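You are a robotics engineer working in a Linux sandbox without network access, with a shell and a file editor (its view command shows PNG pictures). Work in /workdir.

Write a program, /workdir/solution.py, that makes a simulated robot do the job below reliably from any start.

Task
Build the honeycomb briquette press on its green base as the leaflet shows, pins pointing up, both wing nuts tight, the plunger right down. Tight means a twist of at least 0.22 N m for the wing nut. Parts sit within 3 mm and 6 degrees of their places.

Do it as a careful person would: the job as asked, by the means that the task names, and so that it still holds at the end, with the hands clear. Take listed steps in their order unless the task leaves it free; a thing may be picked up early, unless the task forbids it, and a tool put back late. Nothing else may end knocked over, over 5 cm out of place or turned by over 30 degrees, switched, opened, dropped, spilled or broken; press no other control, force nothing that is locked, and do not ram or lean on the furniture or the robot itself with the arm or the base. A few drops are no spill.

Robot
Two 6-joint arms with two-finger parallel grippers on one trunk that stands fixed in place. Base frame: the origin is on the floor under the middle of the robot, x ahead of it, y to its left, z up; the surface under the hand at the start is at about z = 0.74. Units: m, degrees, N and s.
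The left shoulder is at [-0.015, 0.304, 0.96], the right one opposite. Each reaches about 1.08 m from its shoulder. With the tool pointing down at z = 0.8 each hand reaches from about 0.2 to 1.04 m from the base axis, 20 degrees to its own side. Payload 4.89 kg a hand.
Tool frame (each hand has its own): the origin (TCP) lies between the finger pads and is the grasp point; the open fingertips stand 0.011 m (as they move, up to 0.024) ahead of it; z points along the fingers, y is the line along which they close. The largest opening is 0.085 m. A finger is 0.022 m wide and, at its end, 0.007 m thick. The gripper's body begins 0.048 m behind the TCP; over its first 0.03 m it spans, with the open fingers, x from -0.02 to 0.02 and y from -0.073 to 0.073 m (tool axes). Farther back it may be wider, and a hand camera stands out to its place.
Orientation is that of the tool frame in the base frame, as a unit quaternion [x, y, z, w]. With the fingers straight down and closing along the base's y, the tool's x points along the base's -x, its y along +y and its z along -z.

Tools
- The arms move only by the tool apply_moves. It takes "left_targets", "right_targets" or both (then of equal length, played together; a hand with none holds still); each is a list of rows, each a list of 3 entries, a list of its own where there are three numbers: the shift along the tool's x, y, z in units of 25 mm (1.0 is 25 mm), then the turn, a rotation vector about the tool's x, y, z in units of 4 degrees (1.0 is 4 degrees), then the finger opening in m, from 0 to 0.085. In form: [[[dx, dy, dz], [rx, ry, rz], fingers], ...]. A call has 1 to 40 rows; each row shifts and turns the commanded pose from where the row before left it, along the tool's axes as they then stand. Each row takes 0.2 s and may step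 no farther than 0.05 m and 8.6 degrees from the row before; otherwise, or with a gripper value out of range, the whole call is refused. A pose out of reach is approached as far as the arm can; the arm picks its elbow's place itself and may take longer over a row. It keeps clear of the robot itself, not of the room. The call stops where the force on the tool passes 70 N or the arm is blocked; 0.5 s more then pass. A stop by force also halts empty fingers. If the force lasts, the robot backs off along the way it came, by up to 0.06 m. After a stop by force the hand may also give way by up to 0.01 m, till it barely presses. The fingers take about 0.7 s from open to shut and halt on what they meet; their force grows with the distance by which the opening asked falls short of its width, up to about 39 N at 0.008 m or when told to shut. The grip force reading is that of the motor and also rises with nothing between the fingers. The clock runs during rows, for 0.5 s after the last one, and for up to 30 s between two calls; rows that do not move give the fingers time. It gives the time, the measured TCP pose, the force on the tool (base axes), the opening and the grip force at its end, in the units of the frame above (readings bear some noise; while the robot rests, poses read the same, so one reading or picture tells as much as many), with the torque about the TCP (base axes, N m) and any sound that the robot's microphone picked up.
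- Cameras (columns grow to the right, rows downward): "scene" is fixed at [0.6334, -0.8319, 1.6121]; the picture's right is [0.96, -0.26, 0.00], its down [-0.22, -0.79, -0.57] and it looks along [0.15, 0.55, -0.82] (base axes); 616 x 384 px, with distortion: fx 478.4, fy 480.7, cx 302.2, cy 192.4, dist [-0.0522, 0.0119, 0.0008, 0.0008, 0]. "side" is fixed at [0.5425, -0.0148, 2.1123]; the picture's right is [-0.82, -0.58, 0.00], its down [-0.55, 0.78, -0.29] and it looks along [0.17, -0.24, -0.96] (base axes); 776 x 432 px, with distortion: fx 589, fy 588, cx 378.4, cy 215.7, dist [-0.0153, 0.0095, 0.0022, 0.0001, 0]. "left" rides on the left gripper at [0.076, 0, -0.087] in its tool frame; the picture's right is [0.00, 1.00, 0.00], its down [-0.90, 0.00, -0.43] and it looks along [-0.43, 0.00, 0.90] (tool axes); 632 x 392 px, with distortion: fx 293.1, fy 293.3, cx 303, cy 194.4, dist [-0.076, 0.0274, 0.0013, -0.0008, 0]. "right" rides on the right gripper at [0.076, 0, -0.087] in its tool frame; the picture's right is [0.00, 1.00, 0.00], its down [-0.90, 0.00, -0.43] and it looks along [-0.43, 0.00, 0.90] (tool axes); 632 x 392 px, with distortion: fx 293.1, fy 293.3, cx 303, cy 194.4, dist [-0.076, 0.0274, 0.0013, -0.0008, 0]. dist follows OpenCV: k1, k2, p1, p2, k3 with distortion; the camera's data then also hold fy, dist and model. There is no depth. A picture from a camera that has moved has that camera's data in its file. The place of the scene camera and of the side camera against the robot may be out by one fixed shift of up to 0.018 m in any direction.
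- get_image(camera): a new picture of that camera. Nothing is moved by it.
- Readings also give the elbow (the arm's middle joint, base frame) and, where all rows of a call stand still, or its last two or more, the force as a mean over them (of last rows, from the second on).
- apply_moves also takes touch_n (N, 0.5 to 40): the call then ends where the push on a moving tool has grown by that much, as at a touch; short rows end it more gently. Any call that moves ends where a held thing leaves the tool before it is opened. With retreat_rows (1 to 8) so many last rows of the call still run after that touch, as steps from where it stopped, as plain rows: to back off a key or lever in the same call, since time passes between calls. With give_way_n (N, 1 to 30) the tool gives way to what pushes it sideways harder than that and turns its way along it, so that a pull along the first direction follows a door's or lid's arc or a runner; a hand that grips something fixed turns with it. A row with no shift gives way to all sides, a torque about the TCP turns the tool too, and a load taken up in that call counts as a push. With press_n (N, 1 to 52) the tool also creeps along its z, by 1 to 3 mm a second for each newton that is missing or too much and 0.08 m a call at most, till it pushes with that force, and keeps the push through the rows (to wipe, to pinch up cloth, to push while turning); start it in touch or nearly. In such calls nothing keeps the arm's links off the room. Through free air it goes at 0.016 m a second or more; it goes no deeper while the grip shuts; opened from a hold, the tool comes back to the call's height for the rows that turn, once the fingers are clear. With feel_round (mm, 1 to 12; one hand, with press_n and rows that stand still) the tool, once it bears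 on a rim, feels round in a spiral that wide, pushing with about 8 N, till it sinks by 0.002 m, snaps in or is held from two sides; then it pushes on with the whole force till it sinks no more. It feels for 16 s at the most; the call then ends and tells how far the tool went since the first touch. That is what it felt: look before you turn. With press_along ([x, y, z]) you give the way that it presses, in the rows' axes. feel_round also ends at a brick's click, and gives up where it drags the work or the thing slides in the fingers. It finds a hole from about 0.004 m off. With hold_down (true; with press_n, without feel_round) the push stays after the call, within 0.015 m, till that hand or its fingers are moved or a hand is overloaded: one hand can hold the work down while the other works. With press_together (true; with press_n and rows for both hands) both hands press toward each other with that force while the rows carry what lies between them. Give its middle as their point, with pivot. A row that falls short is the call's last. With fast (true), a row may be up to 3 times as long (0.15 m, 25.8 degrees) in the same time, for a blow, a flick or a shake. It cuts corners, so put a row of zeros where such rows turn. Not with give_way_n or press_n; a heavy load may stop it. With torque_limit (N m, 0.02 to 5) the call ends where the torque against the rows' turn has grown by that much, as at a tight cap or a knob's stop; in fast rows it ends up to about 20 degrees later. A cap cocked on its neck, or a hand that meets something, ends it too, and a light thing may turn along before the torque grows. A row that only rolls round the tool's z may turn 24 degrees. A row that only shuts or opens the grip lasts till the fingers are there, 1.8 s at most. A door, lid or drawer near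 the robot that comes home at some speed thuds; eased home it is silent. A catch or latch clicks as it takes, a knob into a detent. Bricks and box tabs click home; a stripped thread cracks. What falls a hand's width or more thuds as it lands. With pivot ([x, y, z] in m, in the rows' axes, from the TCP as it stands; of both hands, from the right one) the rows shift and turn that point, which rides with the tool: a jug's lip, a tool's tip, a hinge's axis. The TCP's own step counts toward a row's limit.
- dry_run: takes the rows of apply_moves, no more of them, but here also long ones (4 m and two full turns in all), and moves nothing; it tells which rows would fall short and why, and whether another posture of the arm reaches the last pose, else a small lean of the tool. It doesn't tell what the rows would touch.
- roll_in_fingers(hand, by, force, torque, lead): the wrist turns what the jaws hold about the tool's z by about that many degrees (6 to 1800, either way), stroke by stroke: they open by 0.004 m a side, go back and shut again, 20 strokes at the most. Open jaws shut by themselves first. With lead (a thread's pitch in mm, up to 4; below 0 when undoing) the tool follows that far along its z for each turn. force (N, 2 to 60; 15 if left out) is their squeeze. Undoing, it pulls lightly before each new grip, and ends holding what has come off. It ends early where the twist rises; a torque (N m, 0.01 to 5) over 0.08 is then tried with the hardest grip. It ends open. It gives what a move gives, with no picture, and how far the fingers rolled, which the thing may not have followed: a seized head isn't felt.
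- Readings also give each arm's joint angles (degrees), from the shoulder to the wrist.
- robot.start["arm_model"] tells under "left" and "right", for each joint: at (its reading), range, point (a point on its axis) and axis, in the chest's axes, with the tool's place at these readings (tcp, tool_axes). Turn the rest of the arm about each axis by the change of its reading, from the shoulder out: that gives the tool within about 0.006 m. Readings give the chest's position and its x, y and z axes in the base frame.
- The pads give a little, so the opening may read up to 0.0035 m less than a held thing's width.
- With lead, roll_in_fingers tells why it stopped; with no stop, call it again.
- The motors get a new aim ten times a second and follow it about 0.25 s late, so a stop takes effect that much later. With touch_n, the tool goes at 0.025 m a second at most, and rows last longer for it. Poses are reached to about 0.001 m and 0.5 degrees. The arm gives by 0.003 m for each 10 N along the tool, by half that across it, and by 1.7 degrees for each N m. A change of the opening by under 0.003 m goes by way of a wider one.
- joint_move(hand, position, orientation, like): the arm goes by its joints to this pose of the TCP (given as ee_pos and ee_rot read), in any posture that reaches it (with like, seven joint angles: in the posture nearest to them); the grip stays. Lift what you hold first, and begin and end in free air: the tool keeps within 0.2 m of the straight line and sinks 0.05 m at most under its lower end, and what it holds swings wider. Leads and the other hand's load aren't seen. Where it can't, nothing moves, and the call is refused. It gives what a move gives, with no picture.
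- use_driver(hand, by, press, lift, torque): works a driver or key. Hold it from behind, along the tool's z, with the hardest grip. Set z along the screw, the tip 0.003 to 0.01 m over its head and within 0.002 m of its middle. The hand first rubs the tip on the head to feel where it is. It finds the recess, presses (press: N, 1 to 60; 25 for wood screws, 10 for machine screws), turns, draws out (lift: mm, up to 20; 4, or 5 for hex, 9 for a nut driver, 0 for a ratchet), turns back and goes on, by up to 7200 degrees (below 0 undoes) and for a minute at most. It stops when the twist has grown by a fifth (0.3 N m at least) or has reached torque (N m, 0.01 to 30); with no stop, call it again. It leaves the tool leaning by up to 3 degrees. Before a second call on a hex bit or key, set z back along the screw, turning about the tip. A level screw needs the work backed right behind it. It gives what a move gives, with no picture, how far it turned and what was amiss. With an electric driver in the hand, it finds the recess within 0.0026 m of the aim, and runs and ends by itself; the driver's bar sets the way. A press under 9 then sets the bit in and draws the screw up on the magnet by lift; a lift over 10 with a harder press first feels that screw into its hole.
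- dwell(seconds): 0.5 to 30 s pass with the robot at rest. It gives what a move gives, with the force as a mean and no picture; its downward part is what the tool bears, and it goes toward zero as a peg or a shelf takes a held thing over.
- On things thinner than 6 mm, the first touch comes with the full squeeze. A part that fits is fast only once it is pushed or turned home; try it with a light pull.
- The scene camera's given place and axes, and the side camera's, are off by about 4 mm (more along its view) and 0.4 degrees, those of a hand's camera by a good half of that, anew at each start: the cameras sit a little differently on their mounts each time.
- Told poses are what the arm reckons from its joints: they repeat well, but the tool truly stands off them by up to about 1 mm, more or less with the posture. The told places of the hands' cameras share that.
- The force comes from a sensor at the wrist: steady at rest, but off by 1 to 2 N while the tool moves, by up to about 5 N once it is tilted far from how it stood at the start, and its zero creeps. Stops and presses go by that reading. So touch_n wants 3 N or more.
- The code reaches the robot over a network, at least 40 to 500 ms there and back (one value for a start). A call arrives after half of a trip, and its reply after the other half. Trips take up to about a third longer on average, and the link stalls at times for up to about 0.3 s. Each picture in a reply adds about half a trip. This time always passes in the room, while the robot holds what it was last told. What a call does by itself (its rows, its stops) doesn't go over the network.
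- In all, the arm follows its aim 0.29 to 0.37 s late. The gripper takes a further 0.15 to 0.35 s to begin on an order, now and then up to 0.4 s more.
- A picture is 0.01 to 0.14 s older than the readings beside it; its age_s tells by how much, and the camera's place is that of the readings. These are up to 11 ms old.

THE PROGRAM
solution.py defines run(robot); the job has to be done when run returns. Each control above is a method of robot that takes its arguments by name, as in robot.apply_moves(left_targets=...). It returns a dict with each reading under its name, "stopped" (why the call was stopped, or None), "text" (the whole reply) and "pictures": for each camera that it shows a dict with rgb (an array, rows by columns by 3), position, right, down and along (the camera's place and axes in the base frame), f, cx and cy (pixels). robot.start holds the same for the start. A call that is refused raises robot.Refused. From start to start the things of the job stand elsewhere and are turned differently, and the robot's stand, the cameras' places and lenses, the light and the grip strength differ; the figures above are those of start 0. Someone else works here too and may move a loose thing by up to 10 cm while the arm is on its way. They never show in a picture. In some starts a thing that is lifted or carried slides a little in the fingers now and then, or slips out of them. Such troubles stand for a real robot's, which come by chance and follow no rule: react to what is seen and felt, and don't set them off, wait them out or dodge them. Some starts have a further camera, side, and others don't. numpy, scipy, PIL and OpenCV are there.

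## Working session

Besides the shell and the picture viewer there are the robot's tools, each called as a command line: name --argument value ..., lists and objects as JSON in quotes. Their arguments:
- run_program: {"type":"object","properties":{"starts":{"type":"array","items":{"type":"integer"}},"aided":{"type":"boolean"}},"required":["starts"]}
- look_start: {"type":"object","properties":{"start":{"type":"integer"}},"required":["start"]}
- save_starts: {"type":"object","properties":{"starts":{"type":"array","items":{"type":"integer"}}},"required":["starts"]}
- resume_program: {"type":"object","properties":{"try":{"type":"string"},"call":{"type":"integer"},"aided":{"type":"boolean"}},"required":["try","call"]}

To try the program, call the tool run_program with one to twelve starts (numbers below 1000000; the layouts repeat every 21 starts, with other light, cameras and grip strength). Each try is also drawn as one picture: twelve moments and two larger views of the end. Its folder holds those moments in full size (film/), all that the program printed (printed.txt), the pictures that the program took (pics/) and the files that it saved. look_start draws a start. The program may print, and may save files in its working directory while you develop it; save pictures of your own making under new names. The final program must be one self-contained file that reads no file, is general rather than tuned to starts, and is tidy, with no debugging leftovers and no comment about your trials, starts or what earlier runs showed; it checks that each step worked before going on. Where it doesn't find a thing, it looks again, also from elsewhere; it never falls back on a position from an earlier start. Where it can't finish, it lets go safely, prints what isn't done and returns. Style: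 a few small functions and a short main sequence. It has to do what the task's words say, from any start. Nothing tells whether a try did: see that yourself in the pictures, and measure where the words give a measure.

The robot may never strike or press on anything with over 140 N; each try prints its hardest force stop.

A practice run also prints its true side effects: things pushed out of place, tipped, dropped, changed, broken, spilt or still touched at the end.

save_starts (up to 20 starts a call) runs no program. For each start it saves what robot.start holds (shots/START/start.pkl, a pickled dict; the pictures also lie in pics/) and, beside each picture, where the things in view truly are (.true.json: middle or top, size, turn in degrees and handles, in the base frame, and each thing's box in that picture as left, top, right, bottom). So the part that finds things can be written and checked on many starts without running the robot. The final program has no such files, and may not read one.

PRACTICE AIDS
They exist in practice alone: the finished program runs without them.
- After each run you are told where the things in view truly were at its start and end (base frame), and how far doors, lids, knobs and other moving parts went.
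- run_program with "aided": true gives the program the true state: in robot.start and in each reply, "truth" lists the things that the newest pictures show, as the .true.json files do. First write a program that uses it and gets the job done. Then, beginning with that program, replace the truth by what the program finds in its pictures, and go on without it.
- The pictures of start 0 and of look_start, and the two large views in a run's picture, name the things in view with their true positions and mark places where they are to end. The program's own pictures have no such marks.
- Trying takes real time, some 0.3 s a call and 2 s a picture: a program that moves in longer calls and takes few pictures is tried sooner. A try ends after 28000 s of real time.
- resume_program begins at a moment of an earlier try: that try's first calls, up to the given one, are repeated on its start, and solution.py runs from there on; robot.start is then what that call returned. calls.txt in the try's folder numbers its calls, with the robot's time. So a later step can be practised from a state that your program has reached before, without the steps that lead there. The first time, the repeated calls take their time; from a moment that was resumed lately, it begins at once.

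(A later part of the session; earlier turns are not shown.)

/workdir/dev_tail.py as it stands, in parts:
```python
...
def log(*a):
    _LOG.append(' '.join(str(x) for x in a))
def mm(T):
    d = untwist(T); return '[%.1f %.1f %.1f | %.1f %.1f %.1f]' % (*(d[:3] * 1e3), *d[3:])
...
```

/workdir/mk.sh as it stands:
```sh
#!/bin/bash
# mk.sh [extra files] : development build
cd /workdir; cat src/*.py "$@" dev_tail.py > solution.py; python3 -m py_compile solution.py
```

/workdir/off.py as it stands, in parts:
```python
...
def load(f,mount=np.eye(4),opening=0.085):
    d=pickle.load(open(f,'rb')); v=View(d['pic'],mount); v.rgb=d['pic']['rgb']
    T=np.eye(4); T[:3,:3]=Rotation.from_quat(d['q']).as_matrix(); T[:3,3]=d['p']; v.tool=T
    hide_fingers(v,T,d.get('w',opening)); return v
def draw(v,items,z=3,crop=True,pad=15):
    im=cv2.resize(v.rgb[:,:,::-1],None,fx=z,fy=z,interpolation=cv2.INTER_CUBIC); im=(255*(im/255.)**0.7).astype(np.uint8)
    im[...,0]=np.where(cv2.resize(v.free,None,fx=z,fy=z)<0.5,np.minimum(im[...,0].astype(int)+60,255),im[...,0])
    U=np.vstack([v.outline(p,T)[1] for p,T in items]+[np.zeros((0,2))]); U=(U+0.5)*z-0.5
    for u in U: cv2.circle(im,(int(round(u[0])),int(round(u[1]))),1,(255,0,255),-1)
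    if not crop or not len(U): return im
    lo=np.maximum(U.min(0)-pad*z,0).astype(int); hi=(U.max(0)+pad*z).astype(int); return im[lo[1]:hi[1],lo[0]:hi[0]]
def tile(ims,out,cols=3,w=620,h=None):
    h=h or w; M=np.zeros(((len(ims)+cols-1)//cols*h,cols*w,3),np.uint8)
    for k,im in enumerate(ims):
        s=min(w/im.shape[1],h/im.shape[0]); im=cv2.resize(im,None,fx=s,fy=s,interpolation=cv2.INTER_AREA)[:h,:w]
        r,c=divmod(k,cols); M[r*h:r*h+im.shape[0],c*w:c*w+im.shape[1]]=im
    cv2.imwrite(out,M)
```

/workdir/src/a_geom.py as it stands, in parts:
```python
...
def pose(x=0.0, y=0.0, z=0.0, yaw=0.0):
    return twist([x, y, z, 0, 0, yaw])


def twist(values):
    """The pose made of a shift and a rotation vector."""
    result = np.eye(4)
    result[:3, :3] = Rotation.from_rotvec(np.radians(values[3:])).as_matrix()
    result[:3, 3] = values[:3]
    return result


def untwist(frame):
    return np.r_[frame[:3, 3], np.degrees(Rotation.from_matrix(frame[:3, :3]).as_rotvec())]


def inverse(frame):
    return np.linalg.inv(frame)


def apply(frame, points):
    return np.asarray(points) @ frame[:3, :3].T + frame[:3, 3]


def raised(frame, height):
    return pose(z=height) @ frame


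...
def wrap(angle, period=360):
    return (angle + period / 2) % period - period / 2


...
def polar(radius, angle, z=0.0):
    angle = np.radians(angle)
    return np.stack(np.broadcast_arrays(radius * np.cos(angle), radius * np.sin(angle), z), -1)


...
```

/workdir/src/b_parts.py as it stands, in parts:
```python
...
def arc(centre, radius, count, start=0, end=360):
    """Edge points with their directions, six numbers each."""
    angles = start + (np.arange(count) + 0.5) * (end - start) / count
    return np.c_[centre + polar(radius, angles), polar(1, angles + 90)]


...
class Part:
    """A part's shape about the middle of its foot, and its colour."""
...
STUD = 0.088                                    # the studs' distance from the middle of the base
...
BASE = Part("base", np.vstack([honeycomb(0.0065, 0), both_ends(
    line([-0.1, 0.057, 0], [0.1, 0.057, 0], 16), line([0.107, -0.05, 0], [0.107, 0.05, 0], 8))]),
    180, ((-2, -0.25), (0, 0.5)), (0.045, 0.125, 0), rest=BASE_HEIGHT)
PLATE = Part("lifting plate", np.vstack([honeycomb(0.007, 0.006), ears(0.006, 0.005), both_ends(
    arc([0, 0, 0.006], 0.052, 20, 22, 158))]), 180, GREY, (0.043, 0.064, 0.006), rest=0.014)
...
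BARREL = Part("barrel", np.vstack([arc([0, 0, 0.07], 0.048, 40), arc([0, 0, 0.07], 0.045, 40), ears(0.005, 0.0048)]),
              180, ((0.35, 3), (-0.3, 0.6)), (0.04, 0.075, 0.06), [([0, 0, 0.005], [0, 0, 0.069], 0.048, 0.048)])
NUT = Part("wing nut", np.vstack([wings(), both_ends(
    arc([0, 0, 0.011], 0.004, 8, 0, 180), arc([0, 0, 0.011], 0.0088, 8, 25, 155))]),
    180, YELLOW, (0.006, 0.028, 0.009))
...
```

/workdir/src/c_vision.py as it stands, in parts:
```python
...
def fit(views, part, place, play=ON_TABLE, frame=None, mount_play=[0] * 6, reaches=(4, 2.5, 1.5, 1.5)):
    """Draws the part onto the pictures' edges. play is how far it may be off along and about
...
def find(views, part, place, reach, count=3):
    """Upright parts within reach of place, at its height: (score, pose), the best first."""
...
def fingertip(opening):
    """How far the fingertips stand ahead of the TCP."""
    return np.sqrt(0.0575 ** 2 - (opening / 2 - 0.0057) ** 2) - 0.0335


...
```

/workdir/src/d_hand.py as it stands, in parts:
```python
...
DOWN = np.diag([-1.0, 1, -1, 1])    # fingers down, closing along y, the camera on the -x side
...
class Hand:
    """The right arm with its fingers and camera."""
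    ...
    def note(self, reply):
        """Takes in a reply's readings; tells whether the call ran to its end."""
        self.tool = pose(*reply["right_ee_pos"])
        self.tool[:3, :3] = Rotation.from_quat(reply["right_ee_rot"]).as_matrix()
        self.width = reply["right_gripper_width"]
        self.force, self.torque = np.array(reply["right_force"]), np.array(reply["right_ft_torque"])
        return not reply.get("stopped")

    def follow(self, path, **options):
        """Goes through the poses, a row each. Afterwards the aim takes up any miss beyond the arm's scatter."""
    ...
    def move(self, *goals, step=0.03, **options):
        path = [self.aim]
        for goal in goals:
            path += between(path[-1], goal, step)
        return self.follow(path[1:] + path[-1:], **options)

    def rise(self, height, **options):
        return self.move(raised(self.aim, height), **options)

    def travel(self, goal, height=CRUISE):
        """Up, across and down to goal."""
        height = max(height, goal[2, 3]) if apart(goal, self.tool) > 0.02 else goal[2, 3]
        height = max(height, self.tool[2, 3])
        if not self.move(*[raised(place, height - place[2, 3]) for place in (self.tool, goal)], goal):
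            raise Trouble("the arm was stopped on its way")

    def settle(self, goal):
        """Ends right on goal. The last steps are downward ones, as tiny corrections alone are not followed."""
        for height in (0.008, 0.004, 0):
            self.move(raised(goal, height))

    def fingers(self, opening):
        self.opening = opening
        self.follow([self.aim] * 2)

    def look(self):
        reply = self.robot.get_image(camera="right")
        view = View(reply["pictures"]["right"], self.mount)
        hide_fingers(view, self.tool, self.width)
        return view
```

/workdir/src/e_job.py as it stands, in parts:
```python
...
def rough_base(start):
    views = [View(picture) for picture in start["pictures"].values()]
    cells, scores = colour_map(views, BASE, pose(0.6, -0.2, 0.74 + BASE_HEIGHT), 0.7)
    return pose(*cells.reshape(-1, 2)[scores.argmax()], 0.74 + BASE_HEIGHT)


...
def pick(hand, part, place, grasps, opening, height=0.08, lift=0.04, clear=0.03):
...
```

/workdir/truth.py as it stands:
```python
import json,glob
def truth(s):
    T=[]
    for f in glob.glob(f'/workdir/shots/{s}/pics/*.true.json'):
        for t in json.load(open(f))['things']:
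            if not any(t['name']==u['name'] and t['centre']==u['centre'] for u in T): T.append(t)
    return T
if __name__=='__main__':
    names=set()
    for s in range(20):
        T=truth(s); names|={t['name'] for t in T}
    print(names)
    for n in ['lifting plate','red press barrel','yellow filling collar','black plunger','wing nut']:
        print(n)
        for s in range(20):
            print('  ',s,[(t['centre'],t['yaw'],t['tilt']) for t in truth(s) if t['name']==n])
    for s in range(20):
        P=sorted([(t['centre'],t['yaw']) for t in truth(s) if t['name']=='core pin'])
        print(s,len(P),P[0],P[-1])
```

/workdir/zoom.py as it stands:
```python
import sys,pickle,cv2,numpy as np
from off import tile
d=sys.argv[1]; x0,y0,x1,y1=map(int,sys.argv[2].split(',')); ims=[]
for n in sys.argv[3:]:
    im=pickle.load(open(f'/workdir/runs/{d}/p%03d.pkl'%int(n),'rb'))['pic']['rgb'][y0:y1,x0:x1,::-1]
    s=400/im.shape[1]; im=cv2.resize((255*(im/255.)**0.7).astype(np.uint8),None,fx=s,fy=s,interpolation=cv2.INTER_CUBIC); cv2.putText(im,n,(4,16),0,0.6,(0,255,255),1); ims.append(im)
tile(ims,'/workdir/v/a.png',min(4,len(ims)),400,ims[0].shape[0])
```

View /workdir/v/a.png

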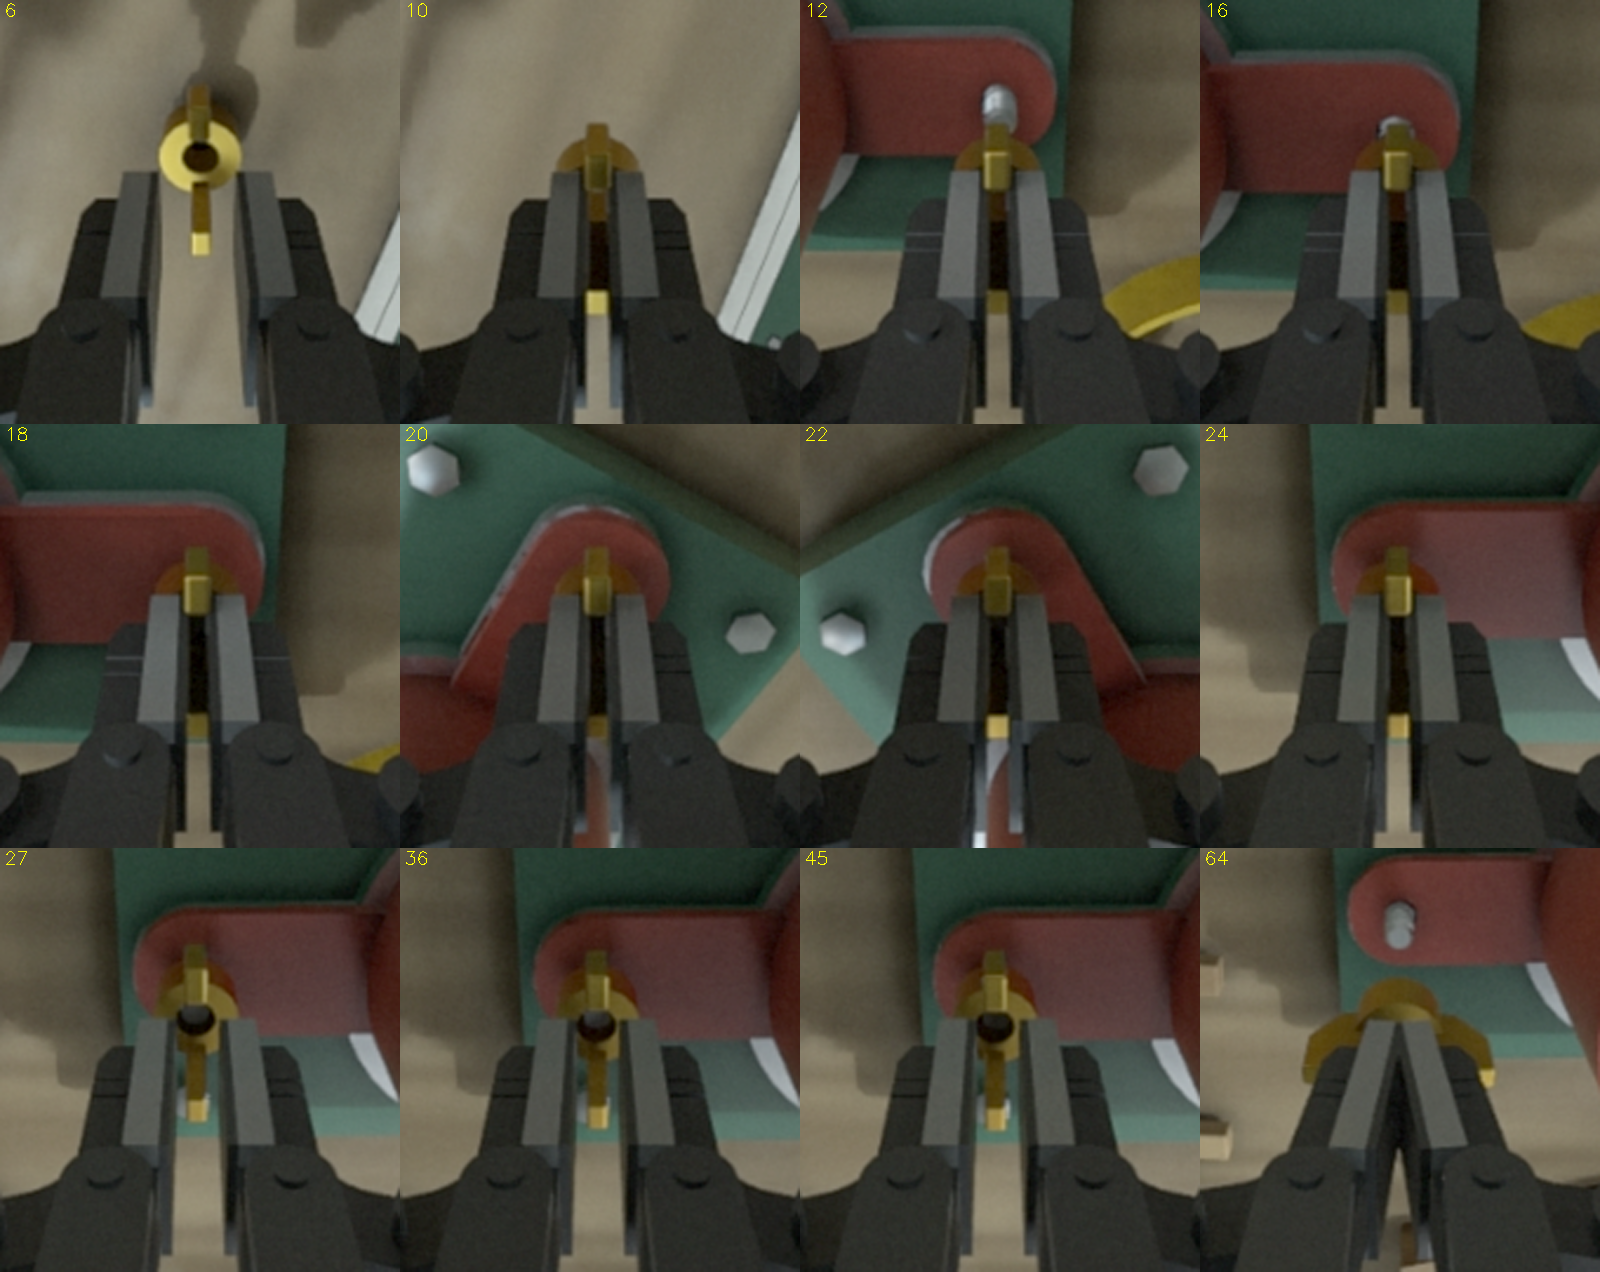

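```bash
cd /workdir && cat > x2.py <<'E'
def run(robot):
    hand = Hand(robot); hand.mount = twist([0, 0.0002, 0.0001, 0.0778, -0.0232, 0.2018])
    base = pose(0.8128, -0.3746, 0.7623, 44.98)
    nut = pose(0.8865, -0.5531, 0.7403, 59.3)
    grasp = pose(z=0.016 + fingertip(0.0045)) @ DOWN
    grip = pick(hand, NUT, nut, lambda p: pose(yaw=180) @ grasp, 0.014, clear=0.02)
    seat = base @ pose(STUD, 0, 0.011, 180)
    hand.travel(raised(seat, 0.04) @ inverse(grip))
    goal = seat @ inverse(grip)
    hand.settle(raised(goal, 0.02))
    hand.move(goal, step=0.001, touch_n=4)
    log('on stud', mm(inverse(goal) @ hand.tool))
    for k in range(16):
        start = raised(goal, hand.tool[2, 3] - goal[2, 3])
        done = hand.follow([start @ pose(yaw=a) for a in range(12, 181, 12)], torque_limit=0.12, press_n=2)
        log('turned', done, mm(inverse(goal) @ hand.tool))
        if not done: break
        start = raised(goal, hand.tool[2, 3] - goal[2, 3])
        hand.opening = 0.009; up = raised(start, 0.014)
        hand.follow([hand.aim] * 4 + [up @ pose(yaw=180)] * 2 + [up @ pose(yaw=a) for a in range(160, -1, -20)] + [up] * 2)
        if k % 4 == 0: hand.look()
        hand.move(start, step=0.003, touch_n=4)
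        hand.fingers(0)
    hand.look()
    for k in range(14):
        hand.note(robot.dwell(seconds=0.5)); log('dwell', mm(inverse(goal) @ hand.tool), hand.torque, hand.width)
        if abs(hand.torque[2]) > 0.5: break
        hand.follow([hand.aim @ pose(yaw=1.5), hand.aim @ pose(yaw=3)])
    hand.look()
    hand.fingers(0.009); hand.rise(0.05); hand.look()
E
./mk.sh x2.py; python3 - <<'E'
from off import *
for s in range(20):
    T=truth(s); st=pickle.load(open(f'/workdir/shots/{s}/start.pkl','rb'))
    exec(open('src/e_job.py').read()); b=rough_base(st)[:2,3]
    c=min(([0.7778,-0.41],[0.8131,-0.3746],[0.8485,-0.3393]),key=lambda c:np.hypot(*(b-c)))
    if s==6: c=[0.8131,-0.3746]
    p=[t for t in T if t['name']=='black plunger'][0]; H=np.array(p['centre'][:2])+polar(np.linspace(-.05,.05,21),p['yaw']+90)[:,:2]
    N=[t for t in T if t['name']=='wing nut']
    print(s,'stud-handle %.3f'%(np.linalg.norm(H-(c-polar(0.088,45)[:2]),axis=1).min()-0.011),'nut-handle',['%.3f'%(np.linalg.norm(H-n['centre'][:2],axis=1).min()-0.011) for n in N],'nuts in base frame',[apply(inverse(pose(*c,0,45)),n['centre'])[:2].round(3) for n in N],[round(wrap(n['yaw']-45,180)) for n in N])
E
```

```text
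0 stud-handle 0.058 nut-handle ['0.106', '0.090'] nuts in base frame [array([-0.074, -0.178]), array([-0.056, -0.083])] [16, 69]
1 stud-handle 0.099 nut-handle ['0.106', '0.201'] nuts in base frame [array([-0.019, -0.079]), array([ 0.076, -0.067])] [75, -8]
2 stud-handle 0.112 nut-handle ['0.181', '0.211'] nuts in base frame [array([ 0.015, -0.094]), array([ 0.04 , -0.135])] [3, 28]
3 stud-handle 0.118 nut-handle ['0.131', '0.164'] nuts in base frame [array([-0.027, -0.148]), array([ 0.012, -0.086])] [-63, 8]
4 stud-handle 0.072 nut-handle ['0.173', '0.094'] nuts in base frame [array([ 0.034, -0.134]), array([-0.044, -0.115])] [-67, 67]
5 stud-handle 0.120 nut-handle ['0.048', '0.136'] nuts in base frame [array([-0.056, -0.173]), array([ 0.035, -0.069])] [-4, -34]
6 stud-handle 0.162 nut-handle ['0.198', '0.122'] nuts in base frame [array([ 0.031, -0.118]), array([-0.063, -0.106])] [-33, -17]
7 stud-handle 0.095 nut-handle ['0.149', '0.064'] nuts in base frame [array([ 0.009, -0.072]), array([-0.09 , -0.128])] [14, 7]
8 stud-handle 0.116 nut-handle ['0.082', '0.116'] nuts in base frame [array([-0.055, -0.089]), array([-0.022, -0.147])] [31, -20]
9 stud-handle 0.066 nut-handle ['0.190', '0.084'] nuts in base frame [array([ 0.077, -0.106]), array([-0.025, -0.072])] [59, 31]
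10 stud-handle 0.124 nut-handle ['0.192', '0.129'] nuts in base frame [array([ 0.026, -0.1  ]), array([-0.032, -0.127])] [8, -17]
11 stud-handle 0.109 nut-handle ['0.152', '0.136'] nuts in base frame [array([ 0.057, -0.069]), array([ 0.046, -0.145])] [-34, -59]
12 stud-handle 0.144 nut-handle ['0.222', '0.085'] nuts in base frame [array([ 0.07, -0.11]), array([-0.123, -0.049])] [-38, -82]
13 stud-handle 0.173 nut-handle ['0.192', '0.240'] nuts in base frame [array([ 0.03, -0.19]), array([ 0.066, -0.113])] [45, -69]
14 stud-handle 0.109 nut-handle ['0.185', '0.078'] nuts in base frame [array([ 0.017, -0.079]), array([-0.089, -0.105])] [-52, -62]
15 stud-handle 0.097 nut-handle ['0.185', '0.117'] nuts in base frame [array([ 0.065, -0.081]), array([-0.003, -0.136])] [-8, -63]
16 stud-handle 0.117 nut-handle ['0.193', '0.173'] nuts in base frame [array([ 0.046, -0.069]), array([ 0.03 , -0.117])] [37, -10]
17 stud-handle 0.091 nut-handle ['0.133', '0.070'] nuts in base frame [array([-0.017, -0.097]), array([-0.08, -0.09])] [-3, -47]
18 stud-handle 0.099 nut-handle ['0.171', '0.067'] nuts in base frame [array([ 0.029, -0.098]), array([-0.077, -0.074])] [35, -57]
19 stud-handle 0.141 nut-handle ['0.164', '0.238'] nuts in base frame [array([-0.02 , -0.095]), array([ 0.065, -0.155])] [-28, -42]
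```

resume_program --try "008_start0" --call 203

```text
start 0: the program ran to its end; ended at 544 s after 83 calls; force stops 0; side effects: none; picture: runs/010_start0/film.png
truly, at the start (base frame, m): lifting plate middle [0.904, -0.194, 0.757], turned -49.0 degrees; core pin middle [0.737, -0.202, 0.789], turned -121.0 degrees; core pin middle [0.72, -0.23, 0.789], turned -121.0 degrees; core pin middle [0.704, -0.258, 0.789], turned -121.0 degrees; core pin middle [0.688, -0.285, 0.789], turned -121.0 degrees; core pin middle [0.672, -0.313, 0.789], turned -121.0 degrees; core pin middle [0.655, -0.34, 0.789], turned -121.0 degrees; core pin middle [0.639, -0.368, 0.789], turned -121.0 degrees; red press barrel middle [0.568, -0.453, 0.775], turned -41.0 degrees; yellow filling collar middle [1.022, -0.346, 0.757], turned -137.0 degrees; black plunger middle [0.756, -0.549, 0.811], turned -155.0 degrees; wing nut middle [0.887, -0.553, 0.752], turned -119.0 degrees; wing nut middle [0.832, -0.473, 0.752], turned -66.0 degrees; red geared roller middle [0.409, -0.523, 0.769], turned -45.0 degrees; white geared roller middle [0.472, -0.57, 0.769], turned 135.0 degrees; roller cradle middle [0.441, -0.546, 0.746], turned -135.0 degrees
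truly, at the end (base frame, m): lifting plate middle [0.813, -0.374, 0.765], turned -135.0 degrees; core pin middle [0.84, -0.381, 0.791], turned -107.0 degrees; core pin middle [0.821, -0.402, 0.791], turned 118.0 degrees; core pin middle [0.794, -0.394, 0.791], turned -106.0 degrees; core pin middle [0.786, -0.367, 0.791], turned -166.0 degrees; core pin middle [0.806, -0.347, 0.791], turned 134.0 degrees; core pin middle [0.833, -0.354, 0.791], turned -105.0 degrees; core pin middle [0.814, -0.374, 0.791], turned -106.0 degrees; red press barrel middle [0.813, -0.375, 0.803], turned 45.0 degrees; yellow filling collar middle [1.022, -0.346, 0.757], turned -137.0 degrees; black plunger middle [0.756, -0.549, 0.811], turned -155.0 degrees; wing nut middle [0.876, -0.312, 0.787], turned -175.0 degrees; wing nut middle [0.832, -0.473, 0.752], turned -66.0 degrees; plate rest middle [0.904, -0.194, 0.747], turned -139.0 degrees; pin block middle [0.688, -0.285, 0.752], turned -121.0 degrees; press leaflet middle [1.063, -0.581, 0.873], turned -133.0 degrees
```

```bash
cd /workdir; grep -v '^  #' runs/010_start0/log.txt; sed -n 14,26p runs/010_start0/log.txt | cut -c1-200;  grep -B3 -A8 'turned False' runs/010_start0/log.txt | cut -c1-330
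```

```text
relook wing nut [0.5901] [-0.1 -0.3 0.0 | 0.0 0.0 0.7]
relook wing nut [0.5464] [-0.0 -0.6 0.0 | 0.0 0.0 0.1]
in hand wing nut [0.1067] [-0.1 -0.0 -0.0 | 0.0 -0.2 0.0] w 0.0046 F [-0.4  0.2 -0.8] [-0.05 -0.07 -0.02]
on stud [-1.1 -0.3 -7.9 | 0.2 -0.2 -0.1]
turned True [-0.6 -0.4 -7.4 | -0.7 0.2 179.9]
turned True [-1.5 -0.3 -6.4 | 1.0 0.1 -179.7]
turned True [-1.6 -0.4 -5.6 | -0.8 -0.2 179.9]
turned True [-2.8 -0.5 -3.6 | -1.2 -0.0 180.0]
turned True [-2.2 -0.5 -3.0 | 1.0 0.1 -179.9]
turned True [-2.1 -0.2 -1.7 | -1.3 0.2 180.0]
turned True [-2.2 -0.3 -0.6 | -1.1 0.1 179.7]
turned True [-1.8 -0.3 0.4 | -1.1 -0.3 180.0]
turned False [-2.4 -0.3 1.1 | -0.9 -0.3 178.5]
dwell [-2.4 -0.3 1.1 | -0.9 -0.3 178.1] [-0.04 -0.06 -0.03] 0.0046
dwell [-2.5 -0.4 1.1 | 0.9 0.3 -179.0] [-0.06 -0.07  0.02] 0.0046
dwell [-2.5 -0.5 1.1 | 0.9 0.2 -175.8] [-0.1  -0.06  0.04] 0.0046
dwell [-2.4 -0.6 1.1 | 0.9 0.2 -172.9] [-0.08 -0.02  0.03] 0.0046
dwell [-2.5 -0.7 1.1 | 0.8 -0.0 -170.2] [-0.07 -0.06  0.03] 0.0046
dwell [-2.4 -0.7 1.1 | 0.7 -0.0 -167.2] [-0.14 -0.08  0.03] 0.0046
dwell [-2.3 -0.8 1.1 | 0.8 0.2 -163.7] [-0.1  -0.07  0.04] 0.0046
dwell [-2.4 -0.9 1.2 | 0.7 0.3 -161.1] [-0.04 -0.15  0.05] 0.0046
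dwell [-2.3 -1.0 1.2 | 0.7 0.3 -158.0] [-0.04  0.01  0.03] 0.0046
dwell [-2.3 -1.0 1.2 | 0.8 0.5 -154.9] [-0.01 -0.08  0.02] 0.0046
dwell [-2.1 -1.0 1.3 | 0.8 0.4 -152.2] [-0.07  0.04  0.08] 0.0046
dwell [-2.0 -1.0 1.2 | 1.0 0.5 -148.9] [-0.04 -0.22  0.06] 0.0046
dwell [-2.0 -1.0 1.2 | 1.0 0.7 -146.2] [-0.06 -0.05  0.01] 0.0046
dwell [-1.8 -1.2 1.2 | 1.0 0.4 -143.0] [-0.03 -0.23  0.07] 0.0046
  #11 apply 33  t398.1 [0.8749, -0.3127, 0.8538] F [-0.3, -0.1, -0.4] T [-0.01, -0.05, 0.0] w 0.0046 35.3 q6 -46.3 
  #12 apply 2  t399.3 [0.8751, -0.3123, 0.8416] F [-0.3, 0.2, -0.3] T [-0.04, -0.06, -0.01] w 0.0046 35.5 q6 -46.8 
  #13 apply 2  t400.5 [0.8749, -0.3125, 0.8375] F [-0.6, -0.2, -0.5] T [0.03, -0.11, 0.01] w 0.0046 35.7 q6 -46.8 
  #14 apply 2  t401.7 [0.8753, -0.3125, 0.8331] F [0.2, 0.2, -0.4] T [-0.04, 0.01, 0.0] w 0.0046 35.7 q6 -46.8 
  #15 apply 21 {'touch_n': 4} t405.3 [0.8759, -0.3119, 0.8211] F [0.1, 0.7, 0.4] T [0.05, -0.13, 0.02] w 0.0046 35.9 q6 -46.8 stopped in row 15 (right hand): the force on the tool changed by as much a
on stud [-1.1 -0.3 -7.9 | 0.2 -0.2 -0.1]
  #16 apply 15 {'torque_limit': 0.12, 'press_n': 2} t410.3 [0.8756, -0.3124, 0.8207] F [6.9, 3.5, 2.2] T [0.15, -0.28, 0.04] w 0.0046 35.4 q6 133.1 
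turned True [-0.6 -0.4 -7.4 | -0.7 0.2 179.9]
  #17 apply 17  t414.6 [0.8736, -0.3141, 0.8328] F [0.1, 0.2, 0.1] T [-0.04, 0.01, -0.01] w 0.0099 0.1 q6 -46.5 
  #18 picture
  #19 apply 6 {'touch_n': 4} t416.9 [0.875, -0.3126, 0.8203] F [-0.4, -0.1, 0.1] T [0.0, -0.07, 0.0] w 0.0099 0.1 q6 -46.3 
  #20 apply 2  t418.5 [0.8753, -0.3128, 0.8204] F [0.7, -0.5, -0.1] T [-0.01, -0.13, 0.04] w 0.0046 35.2 q6 -46.9 
  #21 apply 15 {'torque_limit': 0.12, 'press_n': 2} t422.3 [0.8762, -0.3117, 0.8196] F [5.0, 1.4, 2.0] T [0.09, -0.21, 0.03] w 0.0046 36.1 q6 133.5 
  #48 apply 5 {'touch_n': 4} t500.2 [0.8743, -0.3127, 0.8124] F [-0.5, -0.3, -0.2] T [0.0, -0.09, 0.01] w 0.0099 0.1 q6 -46.6 
  #49 apply 2  t502.0 [0.8748, -0.3132, 0.8124] F [1.1, -1.6, -0.1] T [-0.08, -0.17, -0.01] w 0.0046 36.3 q6 -46.6 
  #50 apply 15 {'torque_limit': 0.12, 'press_n': 2} t507.2 [0.8768, -0.3111, 0.8121] F [0.7, -0.1, 0.5] T [0.0, -0.09, -0.04] w 0.0046 35.8 q6 131.8 stopped in row 15 (right hand): the torque grew by the amount asked; the commanded pose is now the measured one
turned False [-2.4 -0.3 1.1 | -0.9 -0.3 178.5]
  #51 picture
  #52 dwell 0 {'seconds': 0.5} t508.6 [0.8768, -0.3111, 0.8121] F [-0.1, 0.1, 0.0] T [-0.04, -0.06, -0.03] w 0.0046 36.0 q6 131.5 
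dwell [-2.4 -0.3 1.1 | -0.9 -0.3 178.1] [-0.04 -0.06 -0.03] 0.0046
  #53 apply 2  t509.9 [0.8769, -0.3111, 0.8121] F [0.0, -0.1, -0.2] T [-0.05, -0.08, 0.04] w 0.0046 35.5 q6 134.4 
  #54 dwell 0 {'seconds': 0.5} t511.0 [0.8769, -0.3111, 0.8121] F [-0.2, 0.0, -0.3] T [-0.06, -0.07, 0.02] w 0.0046 35.3 q6 134.4 
dwell [-2.5 -0.4 1.1 | 0.9 0.3 -179.0] [-0.06 -0.07  0.02] 0.0046
  #55 apply 2  t512.2 [0.877, -0.3112, 0.8121] F [-0.2, 0.1, -0.2] T [-0.08, -0.1, 0.04] w 0.0046 35.7 q6 137.3 
  #56 dwell 0 {'seconds': 0.5} t513.4 [0.877, -0.3112, 0.8121] F [-0.3, 0.2, 0.1] T [-0.1, -0.06, 0.04] w 0.0046 35.9 q6 137.5 
```

```bash
cd /workdir && cat > x2.py <<'E'
def run(robot):
    hand = Hand(robot); hand.mount = twist([0, 0.0002, 0.0001, 0.0778, -0.0232, 0.2018])
    base = pose(0.8128, -0.3746, 0.7623, 44.98)
    nut = pose(0.8865, -0.5531, 0.7403, 59.3)
    grasp = pose(z=0.016 + fingertip(0.0045)) @ DOWN
    grip = pick(hand, NUT, nut, lambda p: pose(yaw=180) @ grasp, 0.014, clear=0.02)
    seat = base @ pose(STUD, 0, 0.011, 180)
    hand.travel(raised(seat, 0.04) @ inverse(grip))
    goal = seat @ inverse(grip)
    hand.settle(raised(goal, 0.02))
    hand.move(goal, step=0.001, touch_n=4)
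    log('on stud', mm(inverse(goal) @ hand.tool))
    axis = goal.copy(); axis[:3, 3] = hand.tool[:3, 3]
    helix = lambda a: axis @ pose(z=0.00125 * a / 360, yaw=a)
    total = 0
    for k in range(15):
        before = hand.tool
        if k < 11:
            done = hand.follow([helix(a) for a in range(20, 181, 20)], torque_limit=0.25)
        else:
            for a in range(10, 181, 10):
                done = hand.follow([helix(a - 5), helix(a), helix(a), helix(a)]); log('step', k, a, mm(inverse(axis) @ hand.tool), hand.torque, hand.width, hand.force)
                if abs(hand.torque[2]) > 0.15: done = False; break
        log('turned', done, mm(inverse(goal) @ hand.tool), hand.force, hand.torque)
        if not done: break
        end = helix(180)
        axis[:2, 3] = (before[:2, 3] + hand.tool[:2, 3]) / 2; axis[2, 3] -= 0.000625
        hand.opening = 0.009; up = raised(axis, 0.014)
        hand.follow([hand.aim] * 4 + [up @ pose(yaw=180)] * 2 + [up @ pose(yaw=a) for a in range(160, -1, -20)] + [up, raised(axis, 0.007), axis])
        hand.fingers(0)
    hand.look()
    for k in range(14):
        hand.note(robot.dwell(seconds=0.5)); log('dwell', mm(inverse(goal) @ hand.tool), hand.torque, hand.width)
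        if abs(hand.torque[2]) > 0.6: break
        hand.follow([hand.aim @ pose(yaw=1), hand.aim @ pose(yaw=2)])
    hand.look()
    hand.fingers(0.009); hand.rise(0.05); hand.look()
E
./mk.sh x2.py
```

```text
(no output)
```

resume_program --try "008_start0" --call 203

```text
start 0: the program ran to its end; ended at 453 s after 52 calls; force stops 0; side effects: none; picture: runs/011_start0/film.png
truly, at the start (base frame, m): lifting plate middle [0.904, -0.194, 0.757], turned -49.0 degrees; core pin middle [0.737, -0.202, 0.789], turned -121.0 degrees; core pin middle [0.72, -0.23, 0.789], turned -121.0 degrees; core pin middle [0.704, -0.258, 0.789], turned -121.0 degrees; core pin middle [0.688, -0.285, 0.789], turned -121.0 degrees; core pin middle [0.672, -0.313, 0.789], turned -121.0 degrees; core pin middle [0.655, -0.34, 0.789], turned -121.0 degrees; core pin middle [0.639, -0.368, 0.789], turned -121.0 degrees; red press barrel middle [0.568, -0.453, 0.775], turned -41.0 degrees; yellow filling collar middle [1.022, -0.346, 0.757], turned -137.0 degrees; black plunger middle [0.756, -0.549, 0.811], turned -155.0 degrees; wing nut middle [0.887, -0.553, 0.752], turned -119.0 degrees; wing nut middle [0.832, -0.473, 0.752], turned -66.0 degrees; red geared roller middle [0.409, -0.523, 0.769], turned -45.0 degrees; white geared roller middle [0.472, -0.57, 0.769], turned 135.0 degrees; roller cradle middle [0.441, -0.546, 0.746], turned -135.0 degrees
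truly, at the end (base frame, m): lifting plate middle [0.813, -0.374, 0.765], turned -135.0 degrees; core pin middle [0.84, -0.381, 0.791], turned -107.0 degrees; core pin middle [0.821, -0.402, 0.791], turned 118.0 degrees; core pin middle [0.794, -0.394, 0.791], turned -106.0 degrees; core pin middle [0.786, -0.367, 0.791], turned -166.0 degrees; core pin middle [0.806, -0.347, 0.791], turned 134.0 degrees; core pin middle [0.833, -0.354, 0.791], turned -105.0 degrees; core pin middle [0.814, -0.374, 0.791], turned -106.0 degrees; red press barrel middle [0.813, -0.375, 0.803], turned 45.0 degrees; yellow filling collar middle [1.022, -0.346, 0.757], turned -137.0 degrees; black plunger middle [0.756, -0.549, 0.811], turned -155.0 degrees; wing nut middle [0.876, -0.312, 0.792], turned 70.0 degrees; wing nut middle [0.832, -0.473, 0.752], turned -66.0 degrees; plate rest middle [0.904, -0.194, 0.747], turned -139.0 degrees; pin block middle [0.688, -0.285, 0.752], turned -121.0 degrees; press leaflet middle [1.063, -0.581, 0.873], turned -133.0 degrees
```

```bash
cd /workdir; grep -v '^  #' runs/011_start0/log.txt; grep -i -E 'sound|crack|click|hear' runs/011_start0/log.txt | cut -c1-300; tail -12 runs/011_start0/log.txt | cut -c1-250
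```

```text
relook wing nut [0.5906] [-0.1 -0.2 0.0 | 0.0 0.0 0.7]
relook wing nut [0.5485] [-0.1 -0.6 0.0 | 0.0 0.0 0.1]
in hand wing nut [0.1587] [-0.2 -0.1 -0.0 | 0.0 0.1 0.0] w 0.0046 F [-0.5  0.2 -0.9] [-0.04 -0.09 -0.02]
on stud [-0.8 -1.0 -13.9 | 0.1 0.1 0.1]
turned True [-0.9 -0.5 -13.4 | -0.5 -0.2 179.9] [ 2.   2.3 -0.3] [ 0.04 -0.1   0.01]
turned False [-0.7 -0.3 -14.5 | 0.3 0.3 175.4] [-0.3 -0.2  0.8] [-0.05 -0.08 -0.01]
dwell [-0.8 -0.1 -14.6 | 0.3 0.3 175.2] [-0.02 -0.05 -0.01] 0.0
dwell [-0.8 -0.1 -14.6 | 0.3 0.3 177.3] [-0.02 -0.03  0.  ] 0.0
dwell [-0.8 -0.1 -14.6 | 0.3 0.3 179.3] [-0.06 -0.1   0.01] 0.0
dwell [-0.8 -0.1 -14.6 | -0.3 -0.3 -178.8] [-0.1  -0.13  0.01] 0.0
dwell [-0.8 -0.1 -14.6 | -0.3 -0.3 -176.8] [ 0.02 -0.04  0.  ] 0.0
dwell [-0.8 -0.1 -14.6 | -0.3 -0.3 -174.8] [0.   0.02 0.  ] 0.0
dwell [-0.8 -0.1 -14.7 | -0.3 -0.3 -172.6] [-0.07  0.03 -0.01] 0.0
dwell [-0.8 -0.1 -14.7 | -0.2 -0.5 -170.7] [-0.05 -0.02  0.02] 0.0
dwell [-0.8 -0.1 -14.7 | -0.2 -0.5 -169.0] [ 0.   -0.05 -0.01] 0.0
dwell [-0.8 -0.1 -14.7 | -0.3 -0.4 -167.0] [-0.05 -0.05  0.01] 0.0
dwell [-0.8 -0.0 -14.7 | -0.2 -0.5 -165.0] [-0.06 -0.08 -0.01] 0.0
dwell [-0.8 -0.0 -14.8 | -0.3 -0.6 -162.7] [-0.07 -0.11  0.01] 0.0
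dwell [-0.8 -0.0 -14.8 | -0.4 -0.4 -161.0] [-0.08 -0.02 -0.01] 0.0
dwell [-0.8 -0.0 -14.8 | -0.3 -0.6 -159.0] [-0.01 -0.01 -0.01] 0.0
dwell [-0.8 -0.0 -14.8 | -0.3 -0.6 -162.7] [-0.07 -0.11  0.01] 0.0
  #44 apply 2  t444.9 [0.8748, -0.3122, 0.8283] F [-0.2, 0.4, -0.5] T [-0.08, -0.04, -0.01] w 0.0 31.2 q6 152.3 
  #45 dwell 0 {'seconds': 0.5} t446.0 [0.8748, -0.3122, 0.8283] F [-0.1, 0.4, -0.4] T [-0.08, -0.02, -0.01] w 0.0 31.3 q6 152.3 
dwell [-0.8 -0.0 -14.8 | -0.4 -0.4 -161.0] [-0.08 -0.02 -0.01] 0.0
  #46 apply 2  t447.2 [0.8748, -0.3122, 0.8283] F [0.0, -0.2, -0.3] T [0.0, 0.0, -0.01] w 0.0 32.1 q6 154.3 
  #47 dwell 0 {'seconds': 0.5} t448.4 [0.8748, -0.3122, 0.8283] F [0.0, -0.1, -0.3] T [-0.01, -0.01, -0.01] w 0.0 31.4 q6 154.3 
dwell [-0.8 -0.0 -14.8 | -0.3 -0.6 -159.0] [-0.01 -0.01 -0.01] 0.0
  #48 apply 2  t449.6 [0.8748, -0.3122, 0.8283] F [-0.5, 0.0, -0.2] T [-0.02, -0.09, -0.01] w 0.0 31.3 q6 156.3 
  #49 picture
  #50 apply 2  t451.5 [0.8748, -0.3121, 0.8284] F [-0.7, 0.1, -0.1] T [-0.04, -0.12, -0.01] w 0.0099 0.1 q6 156.3 
  #51 apply 3  t452.9 [0.8749, -0.3121, 0.8781] F [-0.3, 0.0, -0.9] T [-0.03, -0.05, -0.04] w 0.0099 0.0 q6 156.3 
  #52 picture
```

```bash
cd /workdir && cat > t2.py <<'E'
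from off import *
TOP=Part('t',arc([0,0,0],0.003,16),0); H5=Part('h',arc([0,0,0],0.005,20),0); H7=Part('h',arc([0,0,0],0.0065,20),0)
R={}
for s in range(0,12):
    V=[load(f'runs/005_start{s}/{n}.pkl') for n in 'h-45 h-135 l-135 l-45 l45 l135 h135 h45'.split()]
    B=find(V,BASE,pose(*V[2].tool[:2,3],0.762),0.1,1)[0][1]; B=fit(V,BASE,B,mount_play=[.003]*3+[.4]*3,reaches=(6,4,2.5,1.5,1.5))
    def loc(name,part,F,p,play=[.002,.002,.002,0,0,0]):
        R.setdefault(name,[]).append(apply(inverse(F),fit(V,part,F@pose(*p),play,reaches=(2.5,1.5,1.5))[:3,3])*1e3)
    for k in (1,-1):
        loc('stud%d'%k,TOP,B,[k*.088,0,.026]); loc('hole%d'%k,H7,B,[k*.028,0,0])
    for part,z in ((PLATE,.006),(BARREL,.005)):
        P=find(V,part,pose(*B[:2,3],0.74+part.rest),0.36,2)[0][1]
        if P[1,0]>0: P=P@pose(yaw=180)
        for k in (1,-1): loc(part.name+str(k),H5,P,[k*.088,0,z],[.002,.002,0,0,0,0])
for n,a in R.items(): print(n,np.median(a,0).round(2),np.std(a,0).round(2))
E
python3 t2.py; python3 zoom.py 011_start0 220,150,390,330 6 10 $(ls runs/011_start0/p*.pkl | tail -3 | sed 's/.*p0*//;s/.pkl//'); sed -n 9,26p runs/011_start0/log.txt | cut -c1-170
```

```text
stud1 [87.83  0.02 25.94] [0.13 0.11 0.32]
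hole1 [28.02 -0.   -0.19] [0.05 0.03 0.15]
stud-1 [-88.   -0.   25.9] [0.09 0.05 0.16]
hole-1 [-27.98  -0.    -0.2 ] [0.04 0.03 0.09]
lifting plate1 [88.01  0.05  6.  ] [0.07 0.07 0.  ]
lifting plate-1 [-87.93   0.07   6.  ] [0.27 0.23 0.  ]
barrel1 [88.11 -0.01  5.  ] [0.14 0.09 0.  ]
barrel-1 [-87.88   0.02   5.  ] [0.3  0.18 0.  ]
  #7 apply 7 {'touch_n': 8} t386.5 [0.8866, -0.553, 0.7801] F [-0.3, 0.2, 0.3] T [-0.04, -0.08, -0.01] w 0.0141 0.1 q6 101.6 
  #8 apply 2  t388.1 [0.8877, -0.5532, 0.7805] F [-0.3, 0.1, 0.2] T [-0.02, -0.04, 0.02] w 0.0046 35.7 q6 101.6 
  #9 apply 7  t390.3 [0.8874, -0.5532, 0.8207] F [-0.5, 0.2, -0.9] T [-0.04, -0.09, -0.02] w 0.0046 35.6 q6 101.6 
  #10 picture
in hand wing nut [0.1587] [-0.2 -0.1 -0.0 | 0.0 0.1 0.0] w 0.0046 F [-0.5  0.2 -0.9] [-0.04 -0.09 -0.02]
  #11 apply 33  t398.0 [0.8736, -0.3125, 0.8542] F [-0.3, -0.2, -0.4] T [0.01, -0.06, 0.0] w 0.0046 35.7 q6 -46.6 
  #12 apply 2  t399.2 [0.8744, -0.3126, 0.8417] F [-0.3, 0.1, -0.2] T [-0.02, -0.07, 0.0] w 0.0046 35.9 q6 -46.6 
  #13 apply 2  t400.4 [0.8744, -0.3125, 0.8376] F [-0.5, -0.1, -0.4] T [0.01, -0.09, 0.0] w 0.0046 35.7 q6 -46.6 
  #14 apply 2  t401.7 [0.8746, -0.3126, 0.8335] F [0.3, 0.2, -0.3] T [-0.04, 0.02, 0.01] w 0.0046 35.6 q6 -46.6 
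  #15 apply 22 {'touch_n': 4} t404.4 [0.8754, -0.3129, 0.8274] F [1.1, 0.8, -1.1] T [-0.02, -0.09, -0.01] w 0.0046 35.7 q6 -46.6 stopped in row 10 (right hand): the force
on stud [-0.8 -1.0 -13.9 | 0.1 0.1 0.1]
  #16 apply 9 {'torque_limit': 0.25} t407.0 [0.8752, -0.3125, 0.8269] F [2.0, 2.3, -0.3] T [0.04, -0.1, 0.01] w 0.0046 35.4 q6 133.0 
turned True [-0.9 -0.5 -13.4 | -0.5 -0.2 179.9] [ 2.   2.3 -0.3] [ 0.04 -0.1   0.01]
  #17 apply 18  t411.4 [0.8743, -0.3126, 0.8268] F [0.2, 0.0, 0.1] T [-0.01, 0.01, 0.0] w 0.0099 0.1 q6 -46.8 
  #18 apply 2  t413.0 [0.8744, -0.3128, 0.8267] F [0.7, -0.9, 0.2] T [-0.05, -0.03, 0.02] w 0.0046 34.7 q6 -46.8 
  #19 apply 9 {'torque_limit': 0.25} t415.8 [0.8749, -0.3125, 0.828] F [-0.3, -0.2, 0.8] T [-0.05, -0.08, -0.01] w 0.0 30.8 q6 128.7 stopped in row 9 (right hand): the he
turned False [-0.7 -0.3 -14.5 | 0.3 0.3 175.4] [-0.3 -0.2  0.8] [-0.05 -0.08 -0.01]
  #20 pictureTraceback (most recent call last):
  File "/workdir/zoom.py", line 5, in <module>
    im=pickle.load(open(f'/workdir/runs/{d}/p%03d.pkl'%int(n),'rb'))['pic']['rgb'][y0:y1,x0:x1,::-1]
                                                       ~~~^^^
ValueError: invalid literal for int() with base 10: 'kl'
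```

```bash
cd /workdir && cat > t3.py <<'E'
from off import *
def L(d,n):
    f=f'runs/{d}/p%03d.pkl'%n; return load(f,pickle.load(open(f,'rb'))['mount'])
ims=[]
nut=pose(0.8865,-0.5531,0.7403,59.3)
for n in (2,6):
    v=L('011_start0',n); nut=fit([v],NUT,nut); ims.append(draw(v,[(NUT,nut)],8,pad=12)); print(untwist(nut))
t=pose(0.8877,-0.5532,0.7805); v=L('011_start0',10); t[:3,:3]=v.tool[:3,:3]; P=v.tool@inverse(t)@nut
ims.append(draw(v,[(NUT,P)],8,pad=25)); v.free[:]=1;ims.append(draw(v,[(NUT,P)],8,pad=12))
for n in ('n2','n3'):
    v=load(f'runs/003_start0/{n}.pkl',v.mount,0.035); P=fit([v],NUT,pose(0.8315,-0.4727,0.7403,-66)); ims.append(draw(v,[(NUT,P)],8,pad=12))
tile(ims,'v/a.png',3,600)
E
python3 t3.py
```

```text
[ 0.8867 -0.5533  0.7403  0.      0.     60.0429]
[ 0.8871 -0.5537  0.7403  0.      0.     60.1185]
```

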